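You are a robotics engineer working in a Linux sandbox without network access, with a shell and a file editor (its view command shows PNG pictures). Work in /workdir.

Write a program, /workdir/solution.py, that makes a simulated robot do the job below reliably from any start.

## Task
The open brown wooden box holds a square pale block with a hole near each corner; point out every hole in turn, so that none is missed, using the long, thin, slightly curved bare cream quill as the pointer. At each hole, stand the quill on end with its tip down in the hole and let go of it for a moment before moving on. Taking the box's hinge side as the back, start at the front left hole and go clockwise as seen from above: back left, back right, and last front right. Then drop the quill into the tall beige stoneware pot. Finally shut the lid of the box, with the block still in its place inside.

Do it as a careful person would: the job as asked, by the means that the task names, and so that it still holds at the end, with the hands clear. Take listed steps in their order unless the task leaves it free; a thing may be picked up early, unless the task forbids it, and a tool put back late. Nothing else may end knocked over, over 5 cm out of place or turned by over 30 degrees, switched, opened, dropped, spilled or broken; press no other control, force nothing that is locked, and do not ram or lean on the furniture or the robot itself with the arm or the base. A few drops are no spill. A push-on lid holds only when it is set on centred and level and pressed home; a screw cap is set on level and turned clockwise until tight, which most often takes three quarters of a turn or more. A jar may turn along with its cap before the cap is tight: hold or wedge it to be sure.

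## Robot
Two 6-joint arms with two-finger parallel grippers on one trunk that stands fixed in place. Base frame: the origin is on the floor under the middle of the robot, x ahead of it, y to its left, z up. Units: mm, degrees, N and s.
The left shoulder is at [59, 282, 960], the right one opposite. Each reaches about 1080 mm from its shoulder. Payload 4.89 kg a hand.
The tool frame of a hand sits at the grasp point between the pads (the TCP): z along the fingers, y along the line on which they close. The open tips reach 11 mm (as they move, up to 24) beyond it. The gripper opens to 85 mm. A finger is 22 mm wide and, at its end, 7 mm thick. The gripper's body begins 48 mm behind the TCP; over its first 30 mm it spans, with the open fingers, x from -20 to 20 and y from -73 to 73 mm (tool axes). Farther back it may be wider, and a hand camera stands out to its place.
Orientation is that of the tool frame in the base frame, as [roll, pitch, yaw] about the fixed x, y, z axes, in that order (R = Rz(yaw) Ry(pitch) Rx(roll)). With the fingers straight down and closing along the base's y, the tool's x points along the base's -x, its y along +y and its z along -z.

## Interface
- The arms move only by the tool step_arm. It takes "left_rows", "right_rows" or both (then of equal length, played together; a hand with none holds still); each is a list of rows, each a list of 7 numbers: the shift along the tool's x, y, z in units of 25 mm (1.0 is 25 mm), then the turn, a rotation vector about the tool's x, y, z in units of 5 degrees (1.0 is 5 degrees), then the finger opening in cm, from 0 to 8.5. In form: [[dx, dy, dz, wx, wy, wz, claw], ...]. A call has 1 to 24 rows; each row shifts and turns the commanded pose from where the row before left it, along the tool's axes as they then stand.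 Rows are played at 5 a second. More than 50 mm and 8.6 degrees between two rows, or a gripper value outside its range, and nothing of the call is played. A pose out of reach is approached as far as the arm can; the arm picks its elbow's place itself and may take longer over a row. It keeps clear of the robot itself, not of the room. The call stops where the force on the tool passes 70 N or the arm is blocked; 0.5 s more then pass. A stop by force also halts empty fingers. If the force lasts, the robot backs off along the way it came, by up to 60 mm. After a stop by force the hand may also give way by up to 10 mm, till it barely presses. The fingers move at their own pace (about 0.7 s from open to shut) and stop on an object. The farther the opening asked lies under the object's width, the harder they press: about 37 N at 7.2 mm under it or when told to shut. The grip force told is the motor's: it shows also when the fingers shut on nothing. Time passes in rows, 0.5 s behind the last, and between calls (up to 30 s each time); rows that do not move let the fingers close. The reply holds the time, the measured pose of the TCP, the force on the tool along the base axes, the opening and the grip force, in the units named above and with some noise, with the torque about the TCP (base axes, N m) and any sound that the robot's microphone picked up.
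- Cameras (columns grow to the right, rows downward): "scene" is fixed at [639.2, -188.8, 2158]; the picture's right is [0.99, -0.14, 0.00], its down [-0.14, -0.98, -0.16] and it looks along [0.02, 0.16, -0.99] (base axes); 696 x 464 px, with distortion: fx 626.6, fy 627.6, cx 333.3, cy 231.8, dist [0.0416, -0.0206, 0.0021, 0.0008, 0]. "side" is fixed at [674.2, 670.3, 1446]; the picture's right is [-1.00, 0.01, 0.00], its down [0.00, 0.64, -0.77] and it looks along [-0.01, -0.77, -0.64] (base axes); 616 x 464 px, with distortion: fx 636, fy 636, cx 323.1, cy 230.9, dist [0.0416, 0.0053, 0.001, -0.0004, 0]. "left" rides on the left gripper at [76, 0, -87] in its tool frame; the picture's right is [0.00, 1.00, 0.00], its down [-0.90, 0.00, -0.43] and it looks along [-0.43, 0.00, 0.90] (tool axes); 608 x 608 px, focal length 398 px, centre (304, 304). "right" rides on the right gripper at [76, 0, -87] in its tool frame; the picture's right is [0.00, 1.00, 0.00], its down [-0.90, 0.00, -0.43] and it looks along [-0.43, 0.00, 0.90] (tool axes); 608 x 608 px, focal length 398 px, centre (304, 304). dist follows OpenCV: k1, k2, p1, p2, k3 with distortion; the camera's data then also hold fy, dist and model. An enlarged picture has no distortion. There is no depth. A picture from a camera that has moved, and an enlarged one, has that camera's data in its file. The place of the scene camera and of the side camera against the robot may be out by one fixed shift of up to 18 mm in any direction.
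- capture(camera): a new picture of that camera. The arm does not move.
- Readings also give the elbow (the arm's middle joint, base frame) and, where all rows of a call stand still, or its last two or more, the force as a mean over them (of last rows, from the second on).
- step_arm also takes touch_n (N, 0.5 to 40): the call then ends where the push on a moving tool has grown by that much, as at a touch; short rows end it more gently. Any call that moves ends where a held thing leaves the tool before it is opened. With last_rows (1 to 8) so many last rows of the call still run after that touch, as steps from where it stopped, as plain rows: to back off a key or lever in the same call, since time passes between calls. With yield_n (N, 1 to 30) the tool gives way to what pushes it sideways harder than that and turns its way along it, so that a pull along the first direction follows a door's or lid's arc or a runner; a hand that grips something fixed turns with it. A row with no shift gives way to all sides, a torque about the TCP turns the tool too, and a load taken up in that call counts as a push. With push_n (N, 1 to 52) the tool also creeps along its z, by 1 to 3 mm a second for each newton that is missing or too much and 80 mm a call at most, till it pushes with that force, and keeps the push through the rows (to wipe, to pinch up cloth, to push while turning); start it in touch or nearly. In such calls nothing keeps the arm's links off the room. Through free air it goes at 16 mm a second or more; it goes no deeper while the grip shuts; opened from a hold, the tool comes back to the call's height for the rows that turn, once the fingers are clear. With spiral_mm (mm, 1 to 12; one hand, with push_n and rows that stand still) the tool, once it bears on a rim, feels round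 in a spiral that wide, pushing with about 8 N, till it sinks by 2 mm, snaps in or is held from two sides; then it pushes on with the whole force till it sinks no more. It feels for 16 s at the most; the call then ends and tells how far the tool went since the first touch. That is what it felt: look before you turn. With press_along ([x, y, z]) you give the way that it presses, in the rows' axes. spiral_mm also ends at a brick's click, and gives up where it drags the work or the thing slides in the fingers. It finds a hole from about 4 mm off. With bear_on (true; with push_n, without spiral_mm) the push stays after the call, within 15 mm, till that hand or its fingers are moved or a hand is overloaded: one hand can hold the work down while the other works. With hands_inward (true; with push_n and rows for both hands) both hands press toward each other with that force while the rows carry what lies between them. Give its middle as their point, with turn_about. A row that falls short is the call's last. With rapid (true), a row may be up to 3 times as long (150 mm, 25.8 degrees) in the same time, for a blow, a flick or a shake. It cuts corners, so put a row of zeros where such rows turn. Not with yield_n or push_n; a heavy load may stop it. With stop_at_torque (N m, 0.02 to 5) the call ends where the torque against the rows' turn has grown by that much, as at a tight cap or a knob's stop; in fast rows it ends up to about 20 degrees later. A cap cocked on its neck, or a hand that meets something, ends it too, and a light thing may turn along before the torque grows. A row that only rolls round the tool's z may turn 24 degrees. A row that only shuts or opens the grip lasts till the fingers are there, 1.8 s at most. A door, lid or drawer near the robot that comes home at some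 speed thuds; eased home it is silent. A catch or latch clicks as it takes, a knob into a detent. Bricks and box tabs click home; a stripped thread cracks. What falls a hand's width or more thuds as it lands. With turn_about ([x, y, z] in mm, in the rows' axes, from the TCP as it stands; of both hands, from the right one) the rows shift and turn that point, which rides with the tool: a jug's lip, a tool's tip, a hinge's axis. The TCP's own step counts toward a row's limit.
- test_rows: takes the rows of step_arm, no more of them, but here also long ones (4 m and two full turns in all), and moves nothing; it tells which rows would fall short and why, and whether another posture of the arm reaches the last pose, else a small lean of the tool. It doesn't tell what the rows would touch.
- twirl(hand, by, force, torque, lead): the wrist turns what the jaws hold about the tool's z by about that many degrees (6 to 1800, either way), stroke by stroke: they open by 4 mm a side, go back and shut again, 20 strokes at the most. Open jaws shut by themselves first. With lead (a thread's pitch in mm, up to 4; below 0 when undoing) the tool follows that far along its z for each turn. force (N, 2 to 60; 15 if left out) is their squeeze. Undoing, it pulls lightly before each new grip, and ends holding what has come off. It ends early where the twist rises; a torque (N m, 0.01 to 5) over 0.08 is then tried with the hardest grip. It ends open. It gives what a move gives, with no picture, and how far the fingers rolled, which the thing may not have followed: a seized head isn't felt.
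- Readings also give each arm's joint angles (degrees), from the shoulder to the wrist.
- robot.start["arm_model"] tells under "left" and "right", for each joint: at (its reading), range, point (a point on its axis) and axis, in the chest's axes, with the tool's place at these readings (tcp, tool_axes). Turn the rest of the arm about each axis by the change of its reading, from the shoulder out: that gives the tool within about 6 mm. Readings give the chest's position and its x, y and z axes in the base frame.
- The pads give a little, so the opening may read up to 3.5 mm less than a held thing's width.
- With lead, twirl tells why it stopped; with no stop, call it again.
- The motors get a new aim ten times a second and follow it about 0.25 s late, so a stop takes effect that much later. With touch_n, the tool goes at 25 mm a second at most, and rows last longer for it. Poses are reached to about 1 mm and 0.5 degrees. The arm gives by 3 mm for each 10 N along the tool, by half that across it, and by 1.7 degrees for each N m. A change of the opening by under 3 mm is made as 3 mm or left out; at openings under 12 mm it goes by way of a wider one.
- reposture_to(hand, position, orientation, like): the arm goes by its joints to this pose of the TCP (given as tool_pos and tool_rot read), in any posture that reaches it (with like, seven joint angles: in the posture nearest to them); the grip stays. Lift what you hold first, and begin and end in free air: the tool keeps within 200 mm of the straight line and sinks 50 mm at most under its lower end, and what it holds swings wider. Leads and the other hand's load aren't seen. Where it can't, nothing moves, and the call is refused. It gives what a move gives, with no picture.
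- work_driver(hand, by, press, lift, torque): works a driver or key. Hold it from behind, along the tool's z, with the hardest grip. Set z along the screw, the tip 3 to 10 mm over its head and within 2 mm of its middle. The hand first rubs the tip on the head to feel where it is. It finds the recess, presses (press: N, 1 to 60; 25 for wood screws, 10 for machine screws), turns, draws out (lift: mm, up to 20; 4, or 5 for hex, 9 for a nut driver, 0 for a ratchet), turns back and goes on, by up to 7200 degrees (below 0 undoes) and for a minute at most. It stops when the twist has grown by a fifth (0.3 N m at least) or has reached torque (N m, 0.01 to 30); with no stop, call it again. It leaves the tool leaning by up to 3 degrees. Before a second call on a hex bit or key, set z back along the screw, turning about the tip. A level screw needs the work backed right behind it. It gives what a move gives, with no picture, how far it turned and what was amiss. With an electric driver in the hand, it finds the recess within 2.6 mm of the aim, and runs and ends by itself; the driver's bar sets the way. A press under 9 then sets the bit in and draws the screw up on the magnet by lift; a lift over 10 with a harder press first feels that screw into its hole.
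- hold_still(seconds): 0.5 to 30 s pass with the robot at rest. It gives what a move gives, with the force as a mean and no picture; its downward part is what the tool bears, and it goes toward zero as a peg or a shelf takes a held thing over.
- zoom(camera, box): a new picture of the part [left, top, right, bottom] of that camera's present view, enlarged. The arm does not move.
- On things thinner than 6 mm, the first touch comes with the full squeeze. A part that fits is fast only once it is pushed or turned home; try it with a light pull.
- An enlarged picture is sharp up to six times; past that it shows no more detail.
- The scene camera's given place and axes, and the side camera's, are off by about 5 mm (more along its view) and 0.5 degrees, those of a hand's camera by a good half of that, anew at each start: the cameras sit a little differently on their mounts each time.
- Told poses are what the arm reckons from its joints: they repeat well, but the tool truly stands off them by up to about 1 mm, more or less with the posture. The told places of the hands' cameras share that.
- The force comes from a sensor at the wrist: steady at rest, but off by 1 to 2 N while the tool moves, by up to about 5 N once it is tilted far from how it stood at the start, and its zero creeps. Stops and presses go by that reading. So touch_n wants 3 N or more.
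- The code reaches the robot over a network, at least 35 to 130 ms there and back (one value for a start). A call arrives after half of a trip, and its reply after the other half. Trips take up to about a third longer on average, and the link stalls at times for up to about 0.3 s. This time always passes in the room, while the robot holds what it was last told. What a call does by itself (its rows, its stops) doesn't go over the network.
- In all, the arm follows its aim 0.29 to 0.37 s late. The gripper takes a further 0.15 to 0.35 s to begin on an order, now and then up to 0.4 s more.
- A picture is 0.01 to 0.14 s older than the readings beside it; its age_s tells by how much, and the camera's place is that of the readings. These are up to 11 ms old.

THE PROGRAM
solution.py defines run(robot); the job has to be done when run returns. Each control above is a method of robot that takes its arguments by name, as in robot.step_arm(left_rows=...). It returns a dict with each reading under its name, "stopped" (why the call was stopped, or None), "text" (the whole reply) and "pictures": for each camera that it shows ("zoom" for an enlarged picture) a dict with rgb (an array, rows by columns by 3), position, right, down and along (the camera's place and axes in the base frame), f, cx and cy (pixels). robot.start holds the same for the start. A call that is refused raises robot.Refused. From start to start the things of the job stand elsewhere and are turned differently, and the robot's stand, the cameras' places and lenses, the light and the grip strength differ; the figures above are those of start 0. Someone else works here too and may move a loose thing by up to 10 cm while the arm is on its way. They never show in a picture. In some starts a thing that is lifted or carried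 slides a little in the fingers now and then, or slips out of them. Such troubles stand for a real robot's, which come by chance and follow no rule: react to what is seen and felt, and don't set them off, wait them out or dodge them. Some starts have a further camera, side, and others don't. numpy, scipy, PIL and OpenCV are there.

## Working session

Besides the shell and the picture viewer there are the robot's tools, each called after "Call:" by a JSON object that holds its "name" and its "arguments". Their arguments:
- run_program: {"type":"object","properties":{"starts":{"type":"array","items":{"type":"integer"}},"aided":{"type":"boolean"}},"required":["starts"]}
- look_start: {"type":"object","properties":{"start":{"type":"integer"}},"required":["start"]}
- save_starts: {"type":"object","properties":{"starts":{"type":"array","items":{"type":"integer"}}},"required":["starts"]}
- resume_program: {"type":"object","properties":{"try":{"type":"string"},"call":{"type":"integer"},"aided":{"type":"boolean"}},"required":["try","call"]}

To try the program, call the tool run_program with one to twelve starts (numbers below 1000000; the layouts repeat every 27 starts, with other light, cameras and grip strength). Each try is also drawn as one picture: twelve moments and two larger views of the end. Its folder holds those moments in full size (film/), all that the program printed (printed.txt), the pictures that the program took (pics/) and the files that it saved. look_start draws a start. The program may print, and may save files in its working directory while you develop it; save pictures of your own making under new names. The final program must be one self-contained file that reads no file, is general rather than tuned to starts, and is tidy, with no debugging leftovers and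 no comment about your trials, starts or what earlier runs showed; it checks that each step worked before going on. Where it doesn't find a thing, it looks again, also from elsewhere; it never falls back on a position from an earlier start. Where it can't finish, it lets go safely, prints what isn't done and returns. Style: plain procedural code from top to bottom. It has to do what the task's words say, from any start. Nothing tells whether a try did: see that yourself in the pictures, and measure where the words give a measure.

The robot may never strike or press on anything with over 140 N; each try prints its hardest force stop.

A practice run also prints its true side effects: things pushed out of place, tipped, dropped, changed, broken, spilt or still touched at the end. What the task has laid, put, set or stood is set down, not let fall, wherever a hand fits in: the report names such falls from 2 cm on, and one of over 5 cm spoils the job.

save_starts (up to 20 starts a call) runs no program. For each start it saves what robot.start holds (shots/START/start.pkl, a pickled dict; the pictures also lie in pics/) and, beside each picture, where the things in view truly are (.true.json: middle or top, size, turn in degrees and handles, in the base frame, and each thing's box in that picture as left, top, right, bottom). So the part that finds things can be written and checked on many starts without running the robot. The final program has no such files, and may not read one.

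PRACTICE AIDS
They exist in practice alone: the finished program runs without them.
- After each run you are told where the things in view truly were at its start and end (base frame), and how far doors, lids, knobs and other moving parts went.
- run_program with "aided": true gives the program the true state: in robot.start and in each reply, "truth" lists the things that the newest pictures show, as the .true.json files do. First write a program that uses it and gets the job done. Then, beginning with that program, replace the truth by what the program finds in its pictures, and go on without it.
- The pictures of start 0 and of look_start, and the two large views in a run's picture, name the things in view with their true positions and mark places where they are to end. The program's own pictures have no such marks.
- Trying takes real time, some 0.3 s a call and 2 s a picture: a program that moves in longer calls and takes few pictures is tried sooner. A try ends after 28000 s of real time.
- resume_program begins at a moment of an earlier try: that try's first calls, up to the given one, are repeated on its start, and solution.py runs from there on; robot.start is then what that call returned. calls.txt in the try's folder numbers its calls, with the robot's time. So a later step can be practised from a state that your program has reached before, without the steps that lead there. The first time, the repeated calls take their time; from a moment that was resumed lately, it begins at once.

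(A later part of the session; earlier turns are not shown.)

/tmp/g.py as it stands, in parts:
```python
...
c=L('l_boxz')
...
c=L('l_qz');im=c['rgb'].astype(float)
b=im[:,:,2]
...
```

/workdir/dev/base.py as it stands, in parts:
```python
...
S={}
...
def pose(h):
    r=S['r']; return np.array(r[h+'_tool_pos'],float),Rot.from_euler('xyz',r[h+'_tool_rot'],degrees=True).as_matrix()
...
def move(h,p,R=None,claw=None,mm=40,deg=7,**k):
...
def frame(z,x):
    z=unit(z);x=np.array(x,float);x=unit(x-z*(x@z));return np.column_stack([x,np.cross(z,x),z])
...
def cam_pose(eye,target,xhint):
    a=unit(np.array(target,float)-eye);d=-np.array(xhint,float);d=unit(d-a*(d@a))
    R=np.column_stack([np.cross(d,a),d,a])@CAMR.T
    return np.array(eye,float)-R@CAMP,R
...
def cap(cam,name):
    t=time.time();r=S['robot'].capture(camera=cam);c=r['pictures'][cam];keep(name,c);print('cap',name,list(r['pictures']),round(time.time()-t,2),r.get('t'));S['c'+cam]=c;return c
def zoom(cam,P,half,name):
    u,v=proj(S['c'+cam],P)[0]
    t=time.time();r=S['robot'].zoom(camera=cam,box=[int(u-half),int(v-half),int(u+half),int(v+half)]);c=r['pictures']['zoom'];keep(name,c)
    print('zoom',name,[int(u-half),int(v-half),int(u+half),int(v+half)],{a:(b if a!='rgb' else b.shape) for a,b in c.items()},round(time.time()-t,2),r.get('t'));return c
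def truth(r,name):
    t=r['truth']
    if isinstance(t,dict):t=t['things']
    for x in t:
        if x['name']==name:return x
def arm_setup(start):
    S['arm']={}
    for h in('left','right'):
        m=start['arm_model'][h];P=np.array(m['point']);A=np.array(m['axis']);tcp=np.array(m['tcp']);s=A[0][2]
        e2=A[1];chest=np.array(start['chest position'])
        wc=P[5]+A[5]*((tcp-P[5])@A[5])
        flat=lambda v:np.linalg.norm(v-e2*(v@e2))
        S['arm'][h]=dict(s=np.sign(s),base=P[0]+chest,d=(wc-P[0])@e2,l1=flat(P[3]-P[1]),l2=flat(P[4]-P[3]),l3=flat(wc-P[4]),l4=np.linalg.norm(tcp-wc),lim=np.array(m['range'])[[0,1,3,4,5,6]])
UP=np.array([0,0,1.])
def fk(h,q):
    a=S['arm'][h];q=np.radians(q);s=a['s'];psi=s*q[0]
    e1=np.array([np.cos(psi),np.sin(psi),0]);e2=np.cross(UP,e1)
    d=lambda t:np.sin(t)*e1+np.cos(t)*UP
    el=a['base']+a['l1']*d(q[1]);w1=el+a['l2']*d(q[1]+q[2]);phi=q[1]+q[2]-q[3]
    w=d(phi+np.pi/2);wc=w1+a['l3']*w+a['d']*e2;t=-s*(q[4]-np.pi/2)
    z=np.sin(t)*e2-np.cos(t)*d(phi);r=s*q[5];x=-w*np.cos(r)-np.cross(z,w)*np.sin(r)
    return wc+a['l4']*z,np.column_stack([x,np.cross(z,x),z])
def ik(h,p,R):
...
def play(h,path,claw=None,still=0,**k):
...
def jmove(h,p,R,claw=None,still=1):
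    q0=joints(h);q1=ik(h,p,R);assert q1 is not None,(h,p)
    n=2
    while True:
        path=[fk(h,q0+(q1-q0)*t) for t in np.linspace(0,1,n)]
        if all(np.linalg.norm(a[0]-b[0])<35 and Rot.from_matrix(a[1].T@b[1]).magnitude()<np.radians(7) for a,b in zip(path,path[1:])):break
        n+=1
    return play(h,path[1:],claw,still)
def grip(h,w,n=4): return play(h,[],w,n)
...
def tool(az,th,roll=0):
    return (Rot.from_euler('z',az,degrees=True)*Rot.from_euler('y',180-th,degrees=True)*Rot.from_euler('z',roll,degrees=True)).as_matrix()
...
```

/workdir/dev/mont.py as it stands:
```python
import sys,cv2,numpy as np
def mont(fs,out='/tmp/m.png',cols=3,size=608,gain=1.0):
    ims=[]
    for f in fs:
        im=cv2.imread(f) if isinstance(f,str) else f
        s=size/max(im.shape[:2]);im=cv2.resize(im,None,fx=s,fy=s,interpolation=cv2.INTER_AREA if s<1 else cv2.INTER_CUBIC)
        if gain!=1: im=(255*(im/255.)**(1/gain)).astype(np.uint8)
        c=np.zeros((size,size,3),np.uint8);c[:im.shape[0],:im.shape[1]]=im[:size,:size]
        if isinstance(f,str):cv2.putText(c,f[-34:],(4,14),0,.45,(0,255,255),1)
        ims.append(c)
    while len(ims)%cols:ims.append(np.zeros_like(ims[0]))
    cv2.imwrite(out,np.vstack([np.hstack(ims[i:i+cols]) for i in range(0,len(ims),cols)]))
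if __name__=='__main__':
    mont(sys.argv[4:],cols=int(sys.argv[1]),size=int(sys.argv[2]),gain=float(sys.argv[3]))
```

```bash
cd /workdir; python3 - <<'E'
s=open('dev/base.py').read()
s=s.replace("print('zoom',name,[int(u-half),int(v-half),int(u+half),int(v+half)],{a:(b if a!='rgb' else b.shape) for a,b in c.items()},round(time.time()-t,2),r.get('t'));","")
s=s.replace("print('cap',name,list(r['pictures']),round(time.time()-t,2),r.get('t'));","")
s+='''
def tq():
    r=S['robot'].capture(camera='scene');t=truth(r,'curved long quill');print('   TRUTH',t and (t['centre'],t['yaw'],t['tilt'],t['foot_top_z']))
'''
open('dev/base.py','w').write(s)
E
cat dev/base.py - > solution.py <<'E'
def run(robot):
    S['robot']=robot;S['r']=robot.start;arm_setup(robot.start)
    t=truth(robot.start,'curved long quill');q=np.array(t['centre']);b=np.array(truth(robot.start,'first jig hole')['top'])+[19,-19,12]
    thin=np.array([np.cos(np.radians(t['yaw'])),np.sin(np.radians(t['yaw'])),0]);tip=-thin
    al=np.radians(10);R=frame(tip*np.sin(al)-UP*np.cos(al),tip)
    g=np.array([717.3,77.2,762])
    p=g-R[:,2]*22
    jmove('left',p+[0,0,130],R,claw=25);cap('left','p0')
    move('left',p+[0,0,12]);cap('left','p1')
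    move('left',p+[0,0,-6],mm=3,touch_n=3);cap('left','p2')
    p,R=pose('left');move('left',p+[0,0,1.5]);
    grip('left',0);cap('left','p3')
    p,R=pose('left');move('left',p+[0,0,30],mm=10);cap('left','p4');tq()
    move('left',p+[0,0,170]);
    h=b+[-19,19,0];R=tool(-15,80);p=h+[0,0,55+98]-R[:,2]*22
    jmove('left',p,R,still=2)
    p,R=cam_pose(b+[-60,-230,280],b+[0,0,60],[0,-1,0]);jmove('right',p,R,still=2)
    cap('left','h0');cap('right','h0r');zoom('right',h+[0,0,60],100,'h0rz');tq()
    cap('side','h0s');cap('scene','h0c')
    for d in ([.3,0,0],[0,.3,0],[0,0,.3],[1,0,0],[0,-1,0],[0,0,0],[0,0,0]):
        p,R=pose('left');play('left',[(p+d,R)],still=1)
    p,R=pose('left');move('left',p+[0,0,-45],mm=10);cap('left','h1');cap('right','h1r');zoom('right',h+[0,0,40],80,'h1rz')
E
```

```text
(no output)
```

Call:
{"name": "run_program", "arguments": {"starts": [0], "aided": true}}

```text
start 0: the program ran to its end; ended at 32 s after 32 calls; force stops 0; side effects: none; picture: runs/006_start0/film.png
truly, at the start (base frame, mm): curved long quill middle [716.0, 117.0, 762.0], turned -86.0 degrees; first jig hole top [811.0, 169.0, 771.0], turned -90.0 degrees; third jig hole top [849.0, 169.0, 771.0], turned -90.0 degrees; fourth jig hole top [849.0, 131.0, 771.0], turned -90.0 degrees; second jig hole top [811.0, 131.0, 771.0], turned -90.0 degrees; stoneware feather pot middle [830.0, -304.0, 822.0], turned -6.0 degrees; chair box lid middle [882.0, 150.0, 882.0], turned to 92.1 degrees (shut 0.0, open 105.0)
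truly, at the end (base frame, mm): curved long quill middle [720.0, 64.0, 762.0], turned -84.0 degrees; first jig hole top [811.0, 169.0, 771.0], turned -90.0 degrees; third jig hole top [849.0, 169.0, 771.0], turned -90.0 degrees; fourth jig hole top [849.0, 131.0, 771.0], turned -90.0 degrees; second jig hole top [811.0, 131.0, 771.0], turned -90.0 degrees; stoneware feather pot middle [830.0, -304.0, 822.0], turned -6.0 degrees; chair box lid middle [882.0, 150.0, 882.0], turned to 92.1 degrees (shut 0.0, open 105.0); wooden chair box middle [830.0, 150.0, 795.0], turned -90.0 degrees; four-hole leg jig middle [830.0, 150.0, 774.0], turned -90.0 degrees; pencil middle [1025.0, 275.0, 764.0], turned 3.0 degrees; dark grey feather middle [982.0, -10.0, 763.0], turned 65.0 degrees; thick quill rail middle [1031.0, 35.0, 762.0], turned -112.0 degrees; plywood gluing jig middle [995.0, 385.0, 765.0], turned -90.0 degrees; feather barb middle [1039.0, -18.0, 760.0], turned -144.0 degrees; pointed clear quill tube middle [1090.0, 68.0, 762.0], turned -92.0 degrees; small spotted feather middle [1060.0, 24.0, 763.0], turned 6.0 degrees
truly, parts that move: chair box lid turns from 0 (shut) to 105 (open) degrees: 92.1 at the start, 92.1 to 92.1 on the way, 92.1 at the end
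ow 6 (left hand): the force on the tool changed by as much as was asked; the commanded pose now lies on the row's line, as far along as the tool got F [-0.8, -0.4, 0.8] w 24.8 q [20.4, 49.3, 0.0, 72.4, 117.6, 99.0, -65.3] t 7.1 [] 2.46
move left [718.6  72.9 787.1] err [-0.5  0.6 -0.5] 0.1 stop None F [-0.5, 0.1, 0.2] w 24.8 q [20.3, 49.1, 0.0, 72.5, 117.6, 99.1, -65.4] t 8.1 [] 1.19
play left [718.1  73.5 786.6] err [ 0.7 -0.6  2.3] 0.13 stop None F [0.6, 0.3, 4.0] w 0.0 26.8 q [ 20.4  49.   72.5 117.6  99.1 -65.3] t 10.2 []
move left [718.8  72.9 818.9] err [-1.2  0.  -6.5] 0.13 stop stopped in row 3 (left hand): the held thing left the tool; the commanded pose is now the measured one F [-0.7, 0.3, -0.2] w 0.0 q [20.4, 47.3, 0.0, 71.8, 115.0, 99.1, -65.3] t 11.3 [] 1.46
   TRUTH ([720.0, 64.0, 762.0], -84.0, 0, [760.0, 764.0])
move left [718.8  72.9 958.9] err [ 0.2 -0.4  0.5] 0.0 stop None F [-0.1, 0.3, -0.6] w 0.0 q [20.4, 39.8, 0.0, 62.2, 98.0, 99.0, -65.3] t 13.0 [] 1.64
play left [790.07 174.61 939.82] err [-0.47  0.59 -0.12] 0.28 stop None F [-2.1, 1.9, 0.2] w 0.0 29.8 q [  5.5  49.6 104.2 233.4  80.4  -1.8] t 17.7 []
play right [ 784.82   20.86 1008.66] err [0.38 0.24 0.24] 0.2 stop None F [0.6, 0.3, 0.7] w 85.2 0.0 q [ 18.2  39.4  64.6 124.6  76.  -71.8] t 21.6 []
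   TRUTH ([720.0, 64.0, 762.0], -84.0, 0, [760.0, 764.0])
play left [790.1 175.5 939.5] err [ 0.9 -0.1 -0.2] 0.0 stop None F [-2.2, 2.0, 0.4] w 0.0 29.7 q [  5.4  49.7 104.  233.3  80.4  -1.8] t 23.3 []
play left [791.  175.7 939.3] err [ 0.  -0.3  0. ] 0.0 stop None F [-2.0, 2.2, 0.4] w 0.0 30.1 q [  5.4  49.7 104.  233.3  80.4  -1.8] t 24.4 []
play left [791.  175.4 939.6] err [ 0.   0.  -0.3] 0.0 stop None F [-2.6, 2.1, 0.2] w 0.0 29.1 q [  5.4  49.7 104.  233.3  80.4  -1.8] t 25.4 []
play left [792.  175.4 939.3] err [-1.  0.  0.] 0.0 stop None F [-2.5, 2.1, 0.2] w 0.0 30.0 q [  5.4  49.7 104.  233.3  80.4  -1.8] t 26.5 []
play left [791.  174.4 939.3] err [1.  0.8 0. ] 0.0 stop None F [-2.7, 2.0, 0.5] w 0.0 29.6 q [  5.4  49.7 103.8 233.2  80.4  -1.8] t 27.6 []
play left [792.  175.2 939.3] err [0. 0. 0.] 0.0 stop None F [-2.5, 2.0, 0.5] w 0.0 29.4 q [  5.4  49.7 103.8 233.2  80.4  -1.8] t 28.6 []
play left [792.  175.2 939.3] err [0. 0. 0.] 0.0 stop None F [-2.8, 1.7, 0.6] w 0.0 30.2 q [  5.4  49.7 103.8 233.2  80.4  -1.8] t 29.7 []
move left [792.  175.2 894.3] err [-0.3 -0.5 -0.1] 0.0 stop None F [-2.5, 1.8, 0.7] w 0.0 q [5.5, 55.4, 0.0, 102.2, 237.3, 80.4, -1.8] t 31.4 [] 1.69
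```

```bash
cd /workdir/runs/006_start0; head -4 printed.txt | cut -c1-500; python3 ../../dev/mont.py 4 480 1.4 p0.png p1.png p2.png p3.png p4.png h0.png h0r.png h0s.png
```

```text
play left [717.57  73.39 913.67] err [-0.67 -0.49 -0.17] 0.33 stop None F [-1.0, -0.1, 0.5] w 24.8 0.0 q [ 20.4  41.5  66.1 103.2  99.  -65.4] t 3.7 []
move left [717.57  73.39 795.67] err [ 0.73  0.41 -0.17] 0.3 stop None F [-0.6, -0.3, 0.2] w 24.8 q [20.3, 48.5, 0.0, 72.3, 116.7, 99.1, -65.4] t 5.2 [] 1.68
move left [717.57  73.39 777.67] err [ 1.03 -0.49  7.93] 0.1 stop stopped in row 6 (left hand): the force on the tool changed by as much as was asked; the commanded pose now lies on the row's line, as far along as the tool got F [-0.8, -0.4, 0.8] w 24.8 q [20.4, 49.3, 0.0, 72.4, 117.6, 99.0, -65.3] t 7.1 [] 2.46
move left [718.6  72.9 787.1] err [-0.5  0.6 -0.5] 0.1 stop None F [-0.5, 0.1, 0.2] w 24.8 q [20.3, 49.1, 0.0, 72.5, 117.6, 99.1, -65.4] t 8.1 [] 1.19
```

View /tmp/m.png

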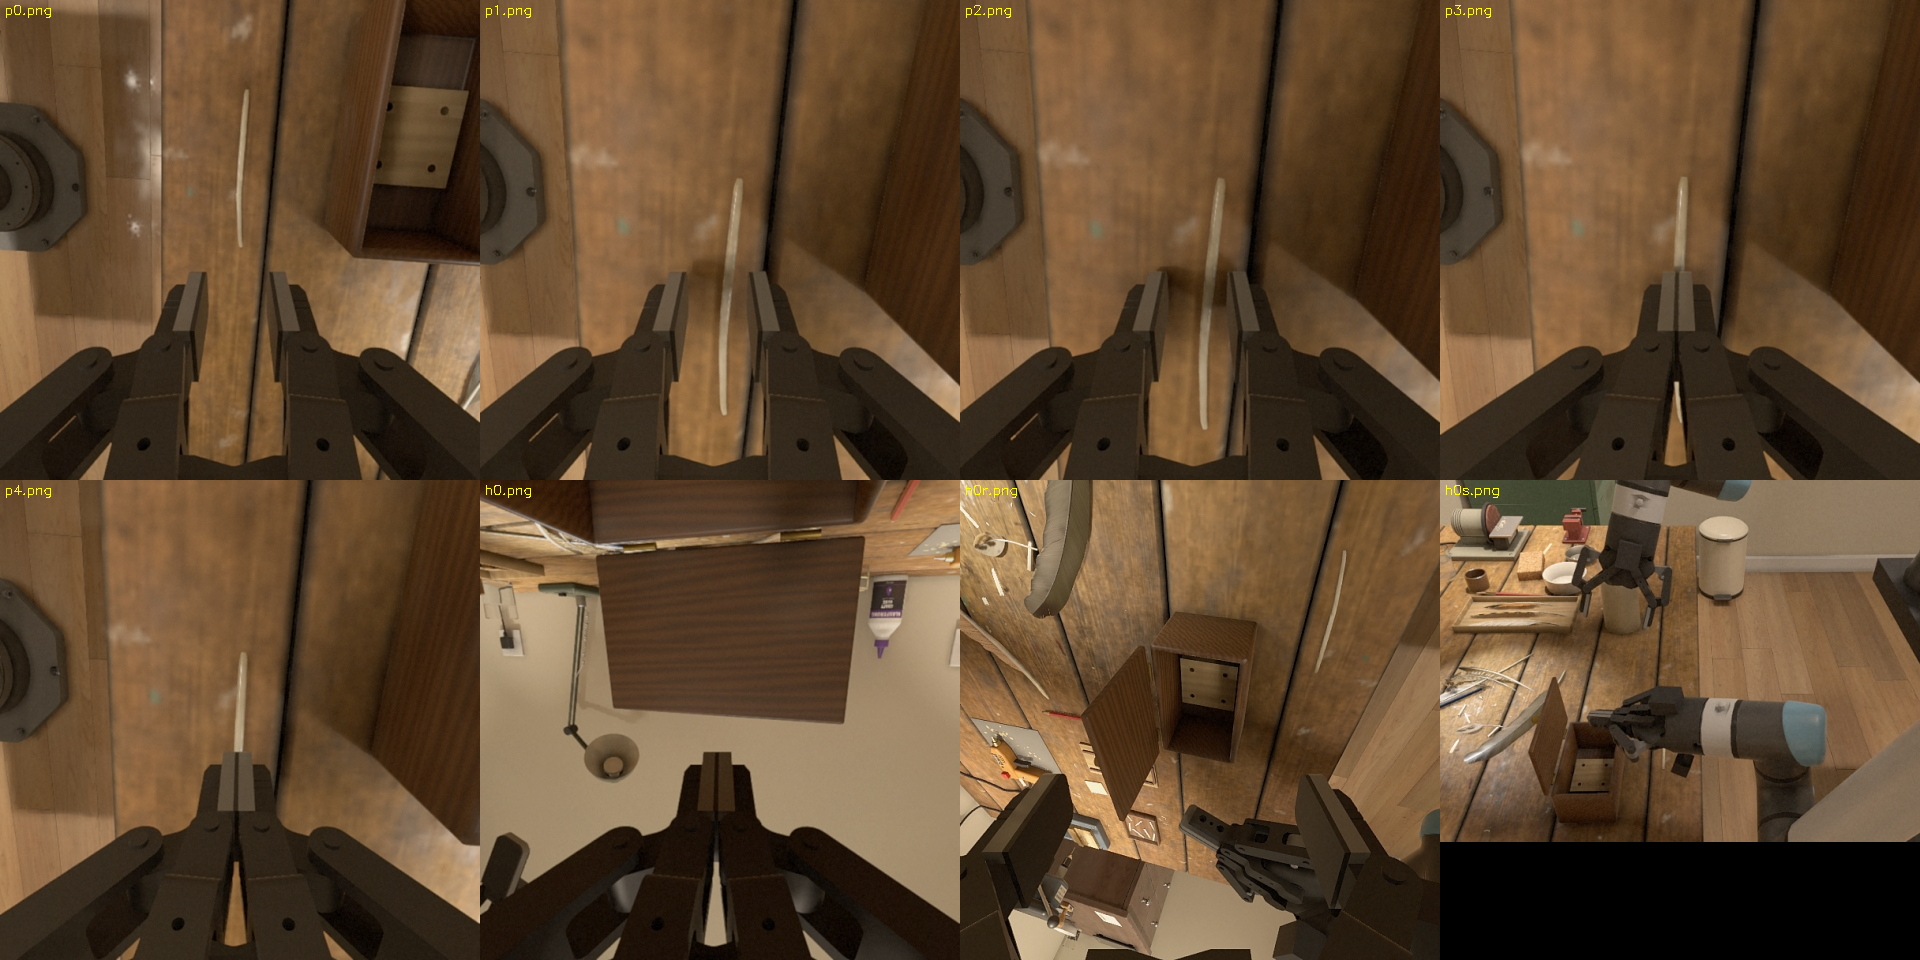

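```bash
cd /workdir; cat >> dev/base.py <<'E'
def quiet(f,*a,**k):
    import io,contextlib
    with contextlib.redirect_stdout(io.StringIO()):return f(*a,**k)
def qtruth(cam='left'):
    for c in(cam,'side','scene'):
        t=truth(S['robot'].capture(camera=c),'curved long quill')
        if t:return t
E
cat dev/base.py - > solution.py <<'E'
def run(robot):
    S['robot']=robot;S['r']=robot.start;arm_setup(robot.start)
    t=truth(robot.start,'curved long quill')
    for i,(al,dz,cl,s) in enumerate([(None,0,0,0),(0,0,0,38),(0,0,2,38),(0,.8,2,38),(0,.8,0,38),(10,0,2,38),(10,-1,2,38),(10,-1,0,38),(15,-1,2,38),(20,-1,2,38)]):
        q=np.array(t['centre']);thin=np.array([np.cos(np.radians(t['yaw'])),np.sin(np.radians(t['yaw'])),0]);tip=-thin
        a=np.radians(al or 0);R=frame(tip*np.sin(a)-UP*np.cos(a),tip)
        g=q+thin*s-2.5*np.cross(UP,thin);g[2]=760
        p=g-R[:,2]*24+UP*11*np.sin(a)
        if al is None:
            quiet(jmove,'left',p+[0,0,130],R,claw=25);quiet(move,'left',p+[0,0,50]);t=qtruth();continue
        quiet(move,'left',p+[0,0,25],R,claw=14);quiet(move,'left',p+[0,0,6],R)
        quiet(move,'left',p+[0,0,-4],R,mm=1,touch_n=3);p1,R1=pose('left');f1=S['r']['left_force']
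        if dz: S['r']=robot.step_arm(left_rows=[[*(R1.T@UP*dz/25),0,0,0,1.4]])
        p2=pose('left')[0];f2=S['r']['left_force']
        quiet(grip,'left',cl);p3=pose('left')[0];r=S['r']
        print('variant',al,dz,cl,'touch',p1[2]-p[2],f1,'set',p2[2]-p[2],f2,'shut',p3[2]-p[2],r['left_force'],r['left_gripper_width'],r['left_grasp_force'])
        quiet(move,'left',p3+[0,0,15],mm=5);r=S['r'];cap('left',f'v{i}');t=qtruth()
        print('    lifted',r['stopped'],r['left_gripper_width'],r['left_grasp_force'],t['centre'],t['yaw'],t['tilt'],t['foot_top_z'])
        quiet(move,'left',p3+[0,0,1.5],mm=5);quiet(grip,'left',20);quiet(move,'left',p3+[0,0,30]);t=qtruth()
E
```

```text
(no output)
```

Call:
{"name": "run_program", "arguments": {"starts": [0], "aided": true}}

```text
start 0: the program ran to its end; ended at 120 s after 108 calls; force stops 0; side effects: none; picture: runs/007_start0/film.png
truly, at the start (base frame, mm): curved long quill middle [716.0, 117.0, 762.0], turned -86.0 degrees; first jig hole top [811.0, 169.0, 771.0], turned -90.0 degrees; third jig hole top [849.0, 169.0, 771.0], turned -90.0 degrees; fourth jig hole top [849.0, 131.0, 771.0], turned -90.0 degrees; second jig hole top [811.0, 131.0, 771.0], turned -90.0 degrees; stoneware feather pot middle [830.0, -304.0, 822.0], turned -6.0 degrees; chair box lid middle [882.0, 150.0, 882.0], turned to 92.1 degrees (shut 0.0, open 105.0)
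truly, at the end (base frame, mm): curved long quill middle [724.0, 118.0, 762.0], turned -104.0 degrees; first jig hole top [811.0, 169.0, 771.0], turned -90.0 degrees; third jig hole top [849.0, 169.0, 771.0], turned -90.0 degrees; fourth jig hole top [849.0, 131.0, 771.0], turned -90.0 degrees; second jig hole top [811.0, 131.0, 771.0], turned -90.0 degrees; stoneware feather pot middle [830.0, -304.0, 822.0], turned -6.0 degrees; chair box lid middle [882.0, 150.0, 882.0], turned to 92.1 degrees (shut 0.0, open 105.0); wooden chair box middle [830.0, 150.0, 795.0], turned -90.0 degrees; four-hole leg jig middle [830.0, 150.0, 774.0], turned -90.0 degrees; dark grey feather middle [982.0, -10.0, 763.0], turned 65.0 degrees; thick quill rail middle [1031.0, 35.0, 762.0], turned -112.0 degrees; small spotted feather middle [1060.0, 24.0, 763.0], turned 6.0 degrees; pencil middle [1025.0, 275.0, 764.0], turned 3.0 degrees; pointed clear quill tube middle [1090.0, 68.0, 762.0], turned -92.0 degrees; thin clear quill tube middle [1092.0, -1.0, 761.0], turned -54.0 degrees; short quill rail middle [1107.0, -20.0, 762.0], turned -92.0 degrees
truly, parts that move: chair box lid turns from 0 (shut) to 105 (open) degrees: 92.1 at the start, 92.1 to 92.1 on the way, 92.1 at the end
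variant 0 0 0 touch 0.7000000000000455 [-0.9, 0.2, 0.8] set 0.7000000000000455 [-0.9, 0.2, 0.8] shut 3.2000000000000455 [-0.2, 1.0, 0.8] 0.0 29.4
    lifted None 0.0 29.6 [719.0, 117.0, 762.0] -88.0 0 [760.0, 764.0]
variant 0 0 2 touch 0.5 [-0.1, 0.5, 0.7] set 0.5 [-0.1, 0.5, 0.7] shut 0.5 [-0.4, 0.3, 0.5] 3.6 32.7
    lifted None 3.6 32.4 [720.0, 117.0, 777.0] -90.0 2 [775.0, 779.0]
variant 0 0.8 2 touch 0.7000000000000455 [-0.4, 1.0, 0.6] set 1.7000000000000455 [-0.7, 0.7, -0.3] shut 2.7999999999999545 [-1.4, 0.7, 3.0] 2.0 0.5
    lifted None 2.0 0.0 [724.0, 116.0, 762.0] -97.0 0 [760.0, 764.0]
variant 0 0.8 0 touch 0.5 [-0.5, 0.5, 1.0] set 1.5 [-0.6, 0.4, -0.3] shut 3.2000000000000455 [-0.9, 0.8, 2.7] 0.0 26.7
    lifted stopped in row 3 (left hand): the held thing left the tool; the commanded pose is now the measured one 0.0 29.5 [725.0, 116.0, 762.0] -99.0 0 [760.0, 764.0]
variant 10 0 2 touch 0.5544839733707931 [-0.6, -0.1, 1.3] set 0.5544839733707931 [-0.6, -0.1, 1.3] shut 0.6544839733708159 [-0.4, 0.1, 0.2] 2.4 29.9
    lifted None 2.4 30.6 [725.0, 116.0, 777.0] -100.0 2 [774.0, 780.0]
variant 10 -1 2 touch 0.4544839733707704 [-1.2, 0.1, 1.2] set 0.4544839733707704 [-0.8, 0.3, 2.7] shut 0.2544839733707249 [-0.6, 0.2, 3.3] 2.4 30.4
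    lifted None 2.4 30.6 [727.0, 116.0, 776.0] -103.0 2 [773.0, 778.0]
variant 10 -1 0 touch 0.6544839733708159 [-0.7, 0.3, 1.0] set 0.6544839733708159 [-0.6, 0.1, 2.8] shut 0.4544839733707704 [-1.0, 0.2, 2.5] 2.4 30.5
    lifted None 2.4 30.6 [728.0, 116.0, 776.0] -104.0 0 [774.0, 778.0]
variant 15 -1 2 touch 0.37077067293466826 [-0.8, -0.1, 0.8] set 0.37077067293466826 [-0.6, 0.5, 2.9] shut 0.2707706729346455 [-1.1, -0.1, 3.2] 2.4 30.5
    lifted None 2.4 30.8 [726.0, 117.0, 776.0] -105.0 0 [774.0, 778.0]
variant 20 -1 2 touch 0.2851555245558757 [-0.6, -0.5, 1.1] set 0.2851555245558757 [-0.6, -0.3, 3.2] shut 0.0851555245558302 [-1.0, -0.6, 3.8] 2.4 30.9
    lifted None 2.4 30.8 [725.0, 117.0, 776.0] -105.0 0 [774.0, 778.0]
```

```bash
cd /workdir; cat >> dev/base.py <<'E'
def apick(al,end,s=38,cl=1):
    t=truth(S['robot'].start,'curved long quill')
    for i in range(2):
        q=np.array(t['centre']);thin=np.array([np.cos(np.radians(t['yaw'])),np.sin(np.radians(t['yaw'])),0]);tip=thin*end
        a=np.radians(al);R=frame(tip*np.sin(a)-UP*np.cos(a),tip)
        g=q-tip*s-1.5*np.cross(UP,thin);g[2]=760
        p=g-R[:,2]*24+UP*11*np.sin(a)
        if i==0:
            quiet(jmove,'left',p+[0,0,130],R,claw=14);cap('left','pk');zoom('left',q,130,'pkz');quiet(move,'left',p+[0,0,50]);t=qtruth()
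    quiet(move,'left',p+[0,0,25],R,claw=14);quiet(move,'left',p+[0,0,6],R)
    quiet(move,'left',p+[0,0,-4],R,mm=1,touch_n=3);p1,R1=pose('left')
    S['r']=S['robot'].step_arm(left_rows=[[*(R1.T@UP*-1.3/25),0,0,0,1.4]])
    grip('left',cl);p3=pose('left')[0];move('left',p3+[0,0,15],mm=5);move('left',p3+[0,0,170])
E
cat dev/base.py - > solution.py <<'E'
def run(robot):
    S['robot']=robot;S['r']=robot.start;arm_setup(robot.start)
    b=np.array(truth(robot.start,'first jig hole')['top'])+[19,-19,12]
    apick(20,-1)
    h=b+[-19,19,0];R=tool(-15,70);p=h+[0,0,55+98]-R[:,2]*22
    jmove('left',p,R,still=2)
    p,R=cam_pose(b+[-60,-230,280],b+[0,0,60],[0,-1,0]);jmove('right',p,R,still=2)
    cap('left','h0');cap('right','h0r');zoom('right',h+[0,0,70],100,'h0rz');print(qtruth())
    cap('side','h0s')
    p,R=pose('left');move('left',p+[0,0,-45],mm=10);cap('left','h1');cap('right','h1r');zoom('right',h+[0,0,40],80,'h1rz');zoom('right',h,30,'h1rzz');print(qtruth())
E
```

```text
(no output)
```

Call:
{"name": "run_program", "arguments": {"starts": [0], "aided": true}}

```text
start 0: the program ran to its end; ended at 24 s after 25 calls; force stops 0; side effects: none; picture: runs/008_start0/film.png
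truly, at the start (base frame, mm): curved long quill middle [716.0, 117.0, 762.0], turned -86.0 degrees; first jig hole top [811.0, 169.0, 771.0], turned -90.0 degrees; third jig hole top [849.0, 169.0, 771.0], turned -90.0 degrees; fourth jig hole top [849.0, 131.0, 771.0], turned -90.0 degrees; second jig hole top [811.0, 131.0, 771.0], turned -90.0 degrees; stoneware feather pot middle [830.0, -304.0, 822.0], turned -6.0 degrees; chair box lid middle [882.0, 150.0, 882.0], turned to 92.1 degrees (shut 0.0, open 105.0)
truly, at the end (base frame, mm): curved long quill middle [832.0, 147.0, 785.0], turned -68.0 degrees; first jig hole top [811.0, 169.0, 771.0], turned -90.0 degrees; third jig hole top [849.0, 169.0, 771.0], turned -90.0 degrees; fourth jig hole top [849.0, 131.0, 771.0], turned -90.0 degrees; second jig hole top [811.0, 131.0, 771.0], turned -90.0 degrees; stoneware feather pot middle [830.0, -304.0, 822.0], turned -6.0 degrees; chair box lid middle [882.0, 150.0, 882.0], turned to 92.1 degrees (shut 0.0, open 105.0); wooden chair box middle [830.0, 150.0, 795.0], turned -90.0 degrees; four-hole leg jig middle [830.0, 150.0, 774.0], turned -90.0 degrees; dark grey feather middle [982.0, -10.0, 763.0], turned 65.0 degrees; thick quill rail middle [1031.0, 35.0, 762.0], turned -112.0 degrees; feather barb middle [1039.0, -18.0, 760.0], turned -144.0 degrees; small spotted feather middle [1060.0, 24.0, 763.0], turned 6.0 degrees; pencil middle [1025.0, 275.0, 764.0], turned 3.0 degrees; pointed clear quill tube middle [1090.0, 68.0, 762.0], turned -92.0 degrees; thin clear quill tube middle [1092.0, -1.0, 761.0], turned -54.0 degrees
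truly, parts that move: chair box lid turns from 0 (shut) to 105 (open) degrees: 92.1 at the start, 92.1 to 92.1 on the way, 92.1 at the end
play left [718.3  71.2 786.7] err [ 0.  -0.2 -0.1] 0.0 stop None F [-0.3, 0.4, 3.8] w 2.4 10.3 q [ 23.2  52.6  66.1 109.2 107.6 -61.2] t 12.0 []
move left [718.3  71.  801.6] err [-0.2  0.1 -1.3] 0.0 stop None F [-0.3, -0.2, -0.5] w 2.4 q [23.2, 51.6, 0.0, 65.7, 107.9, 107.5, -61.2] t 13.2 [] 2.1
move left [718.3  71.  956.6] err [-1.2  0.2  0. ] 0.0 stop None F [-0.4, -0.2, 0.2] w 2.4 q [23.2, 43.7, 0.0, 56.0, 90.4, 107.5, -61.2] t 14.7 [] 2.02
play left [791.03 174.35 943.52] err [ 36.97 -74.65 -53.82] 52.93 stop stopped in row 9 (left hand): the held thing left the tool; the commanded pose is now the measured one F [-1.9, 1.4, -0.2] w 0.0 11.5 q [ 14.7  43.5  80.3 153.4  94.7 -33.1] t 17.0 ['stopped in row 9 (left hand): the held thing left the tool; the commanded pose is now the measured one']
play right [ 784.82   20.86 1008.66] err [-0.12 -0.36  0.44] 0.15 stop None F [0.6, 0.2, 0.1] w 85.2 0.1 q [ 18.2  39.3  64.7 124.7  76.  -72. ] t 20.9 []
{'name': 'curved long quill', 'centre': [832.0, 147.0, 785.0], 'size': [120.0, 8.0, 4.0], 'yaw': -68.0, 'tilt': 180, 'foot_top_z': [782.0, 787.0]}
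move left [828.   99.8 844.7] err [ 0.2 -0.2  0.3] 0.0 stop None F [-2.2, 1.1, 0.3] w 0.0 q [14.8, 47.1, 0.0, 81.3, 158.0, 94.7, -33.1] t 23.1 [] 1.69
{'name': 'curved long quill', 'centre': [832.0, 147.0, 785.0], 'size': [120.0, 8.0, 4.0], 'yaw': -68.0, 'tilt': 180, 'foot_top_z': [782.0, 787.0]}
```

```bash
cd /workdir/runs/008_start0; ls film; python3 ../../dev/mont.py 3 600 1.4 film/06* film/07* film/08* h0.png h0r.png h0s.png; cat > /tmp/t.py <<'E'
import sys;sys.path.insert(0,'/workdir/dev')
from base import *
d=pickle.load(open('/workdir/shots/0/start.pkl','rb'));arm_setup(d)
q0=np.array([23.2,43.7,56,90.4,107.5,-61.2]);q1=ik('left',np.array([791.03,174.35,943.52]),tool(-15,70))
for t in np.linspace(0,1,12):
    p,R=fk('left',q0+(q1-q0)*t);a=np.radians(20);print((q0+(q1-q0)*t).round(),p,p+R[:,2]*22+98*(R[:,0]*np.cos(a)+R[:,2]*np.sin(a)))
E
python3 /tmp/t.py
```

```text
00_0s.png
01_0s.png
02_5s.png
03_5s.png
04_12s.png
05_12s.png
06_17s.png
07_17s.png
08_23s.png
09_23s.png
10_24s.png
11_24s.png
[ 23.  44.  56.  90. 108. -61.] [717.34  71.55 957.27] [709.73 176.71 936.14]
[ 22.  44.  61. 102. 105. -56.] [744.93  72.24 934.13] [728.3  173.62 902.37]
[ 20.  44.  65. 114. 103. -51.] [770.01  75.16 915.69] [746.56 170.68 872.24]
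[ 18.  44.  70. 125. 100. -45.] [791.94  80.29 902.02] [764.17 168.05 846.45]
[ 17.  44.  74. 137.  98. -40.] [810.08  87.51 893.12] [780.7  165.88 825.6 ]
[ 15.  44.  79. 149.  96. -35.] [823.85  96.67 888.87] [795.57 164.3  810.19]
[ 14.  44.  83. 160.  93. -30.] [832.71 107.52 889.05] [808.13 163.42 800.54]
[ 12.  44.  88. 172.  91. -24.] [836.2  119.74 893.38] [817.65 163.31 796.83]
[ 11.  43.  92. 184.  88. -19.] [833.97 132.97 901.46] [823.38 163.94 799.03]
[  9.  43.  97. 196.  86. -14.] [825.76 146.79 912.86] [824.6  165.23 806.93]
[  7.  43. 101. 207.  84.  -8.] [811.44 160.74 927.06] [820.66 167.   820.11]
[  6.  43. 106. 219.  81.  -3.] [791.03 174.35 943.52] [811. 169. 838.]
```

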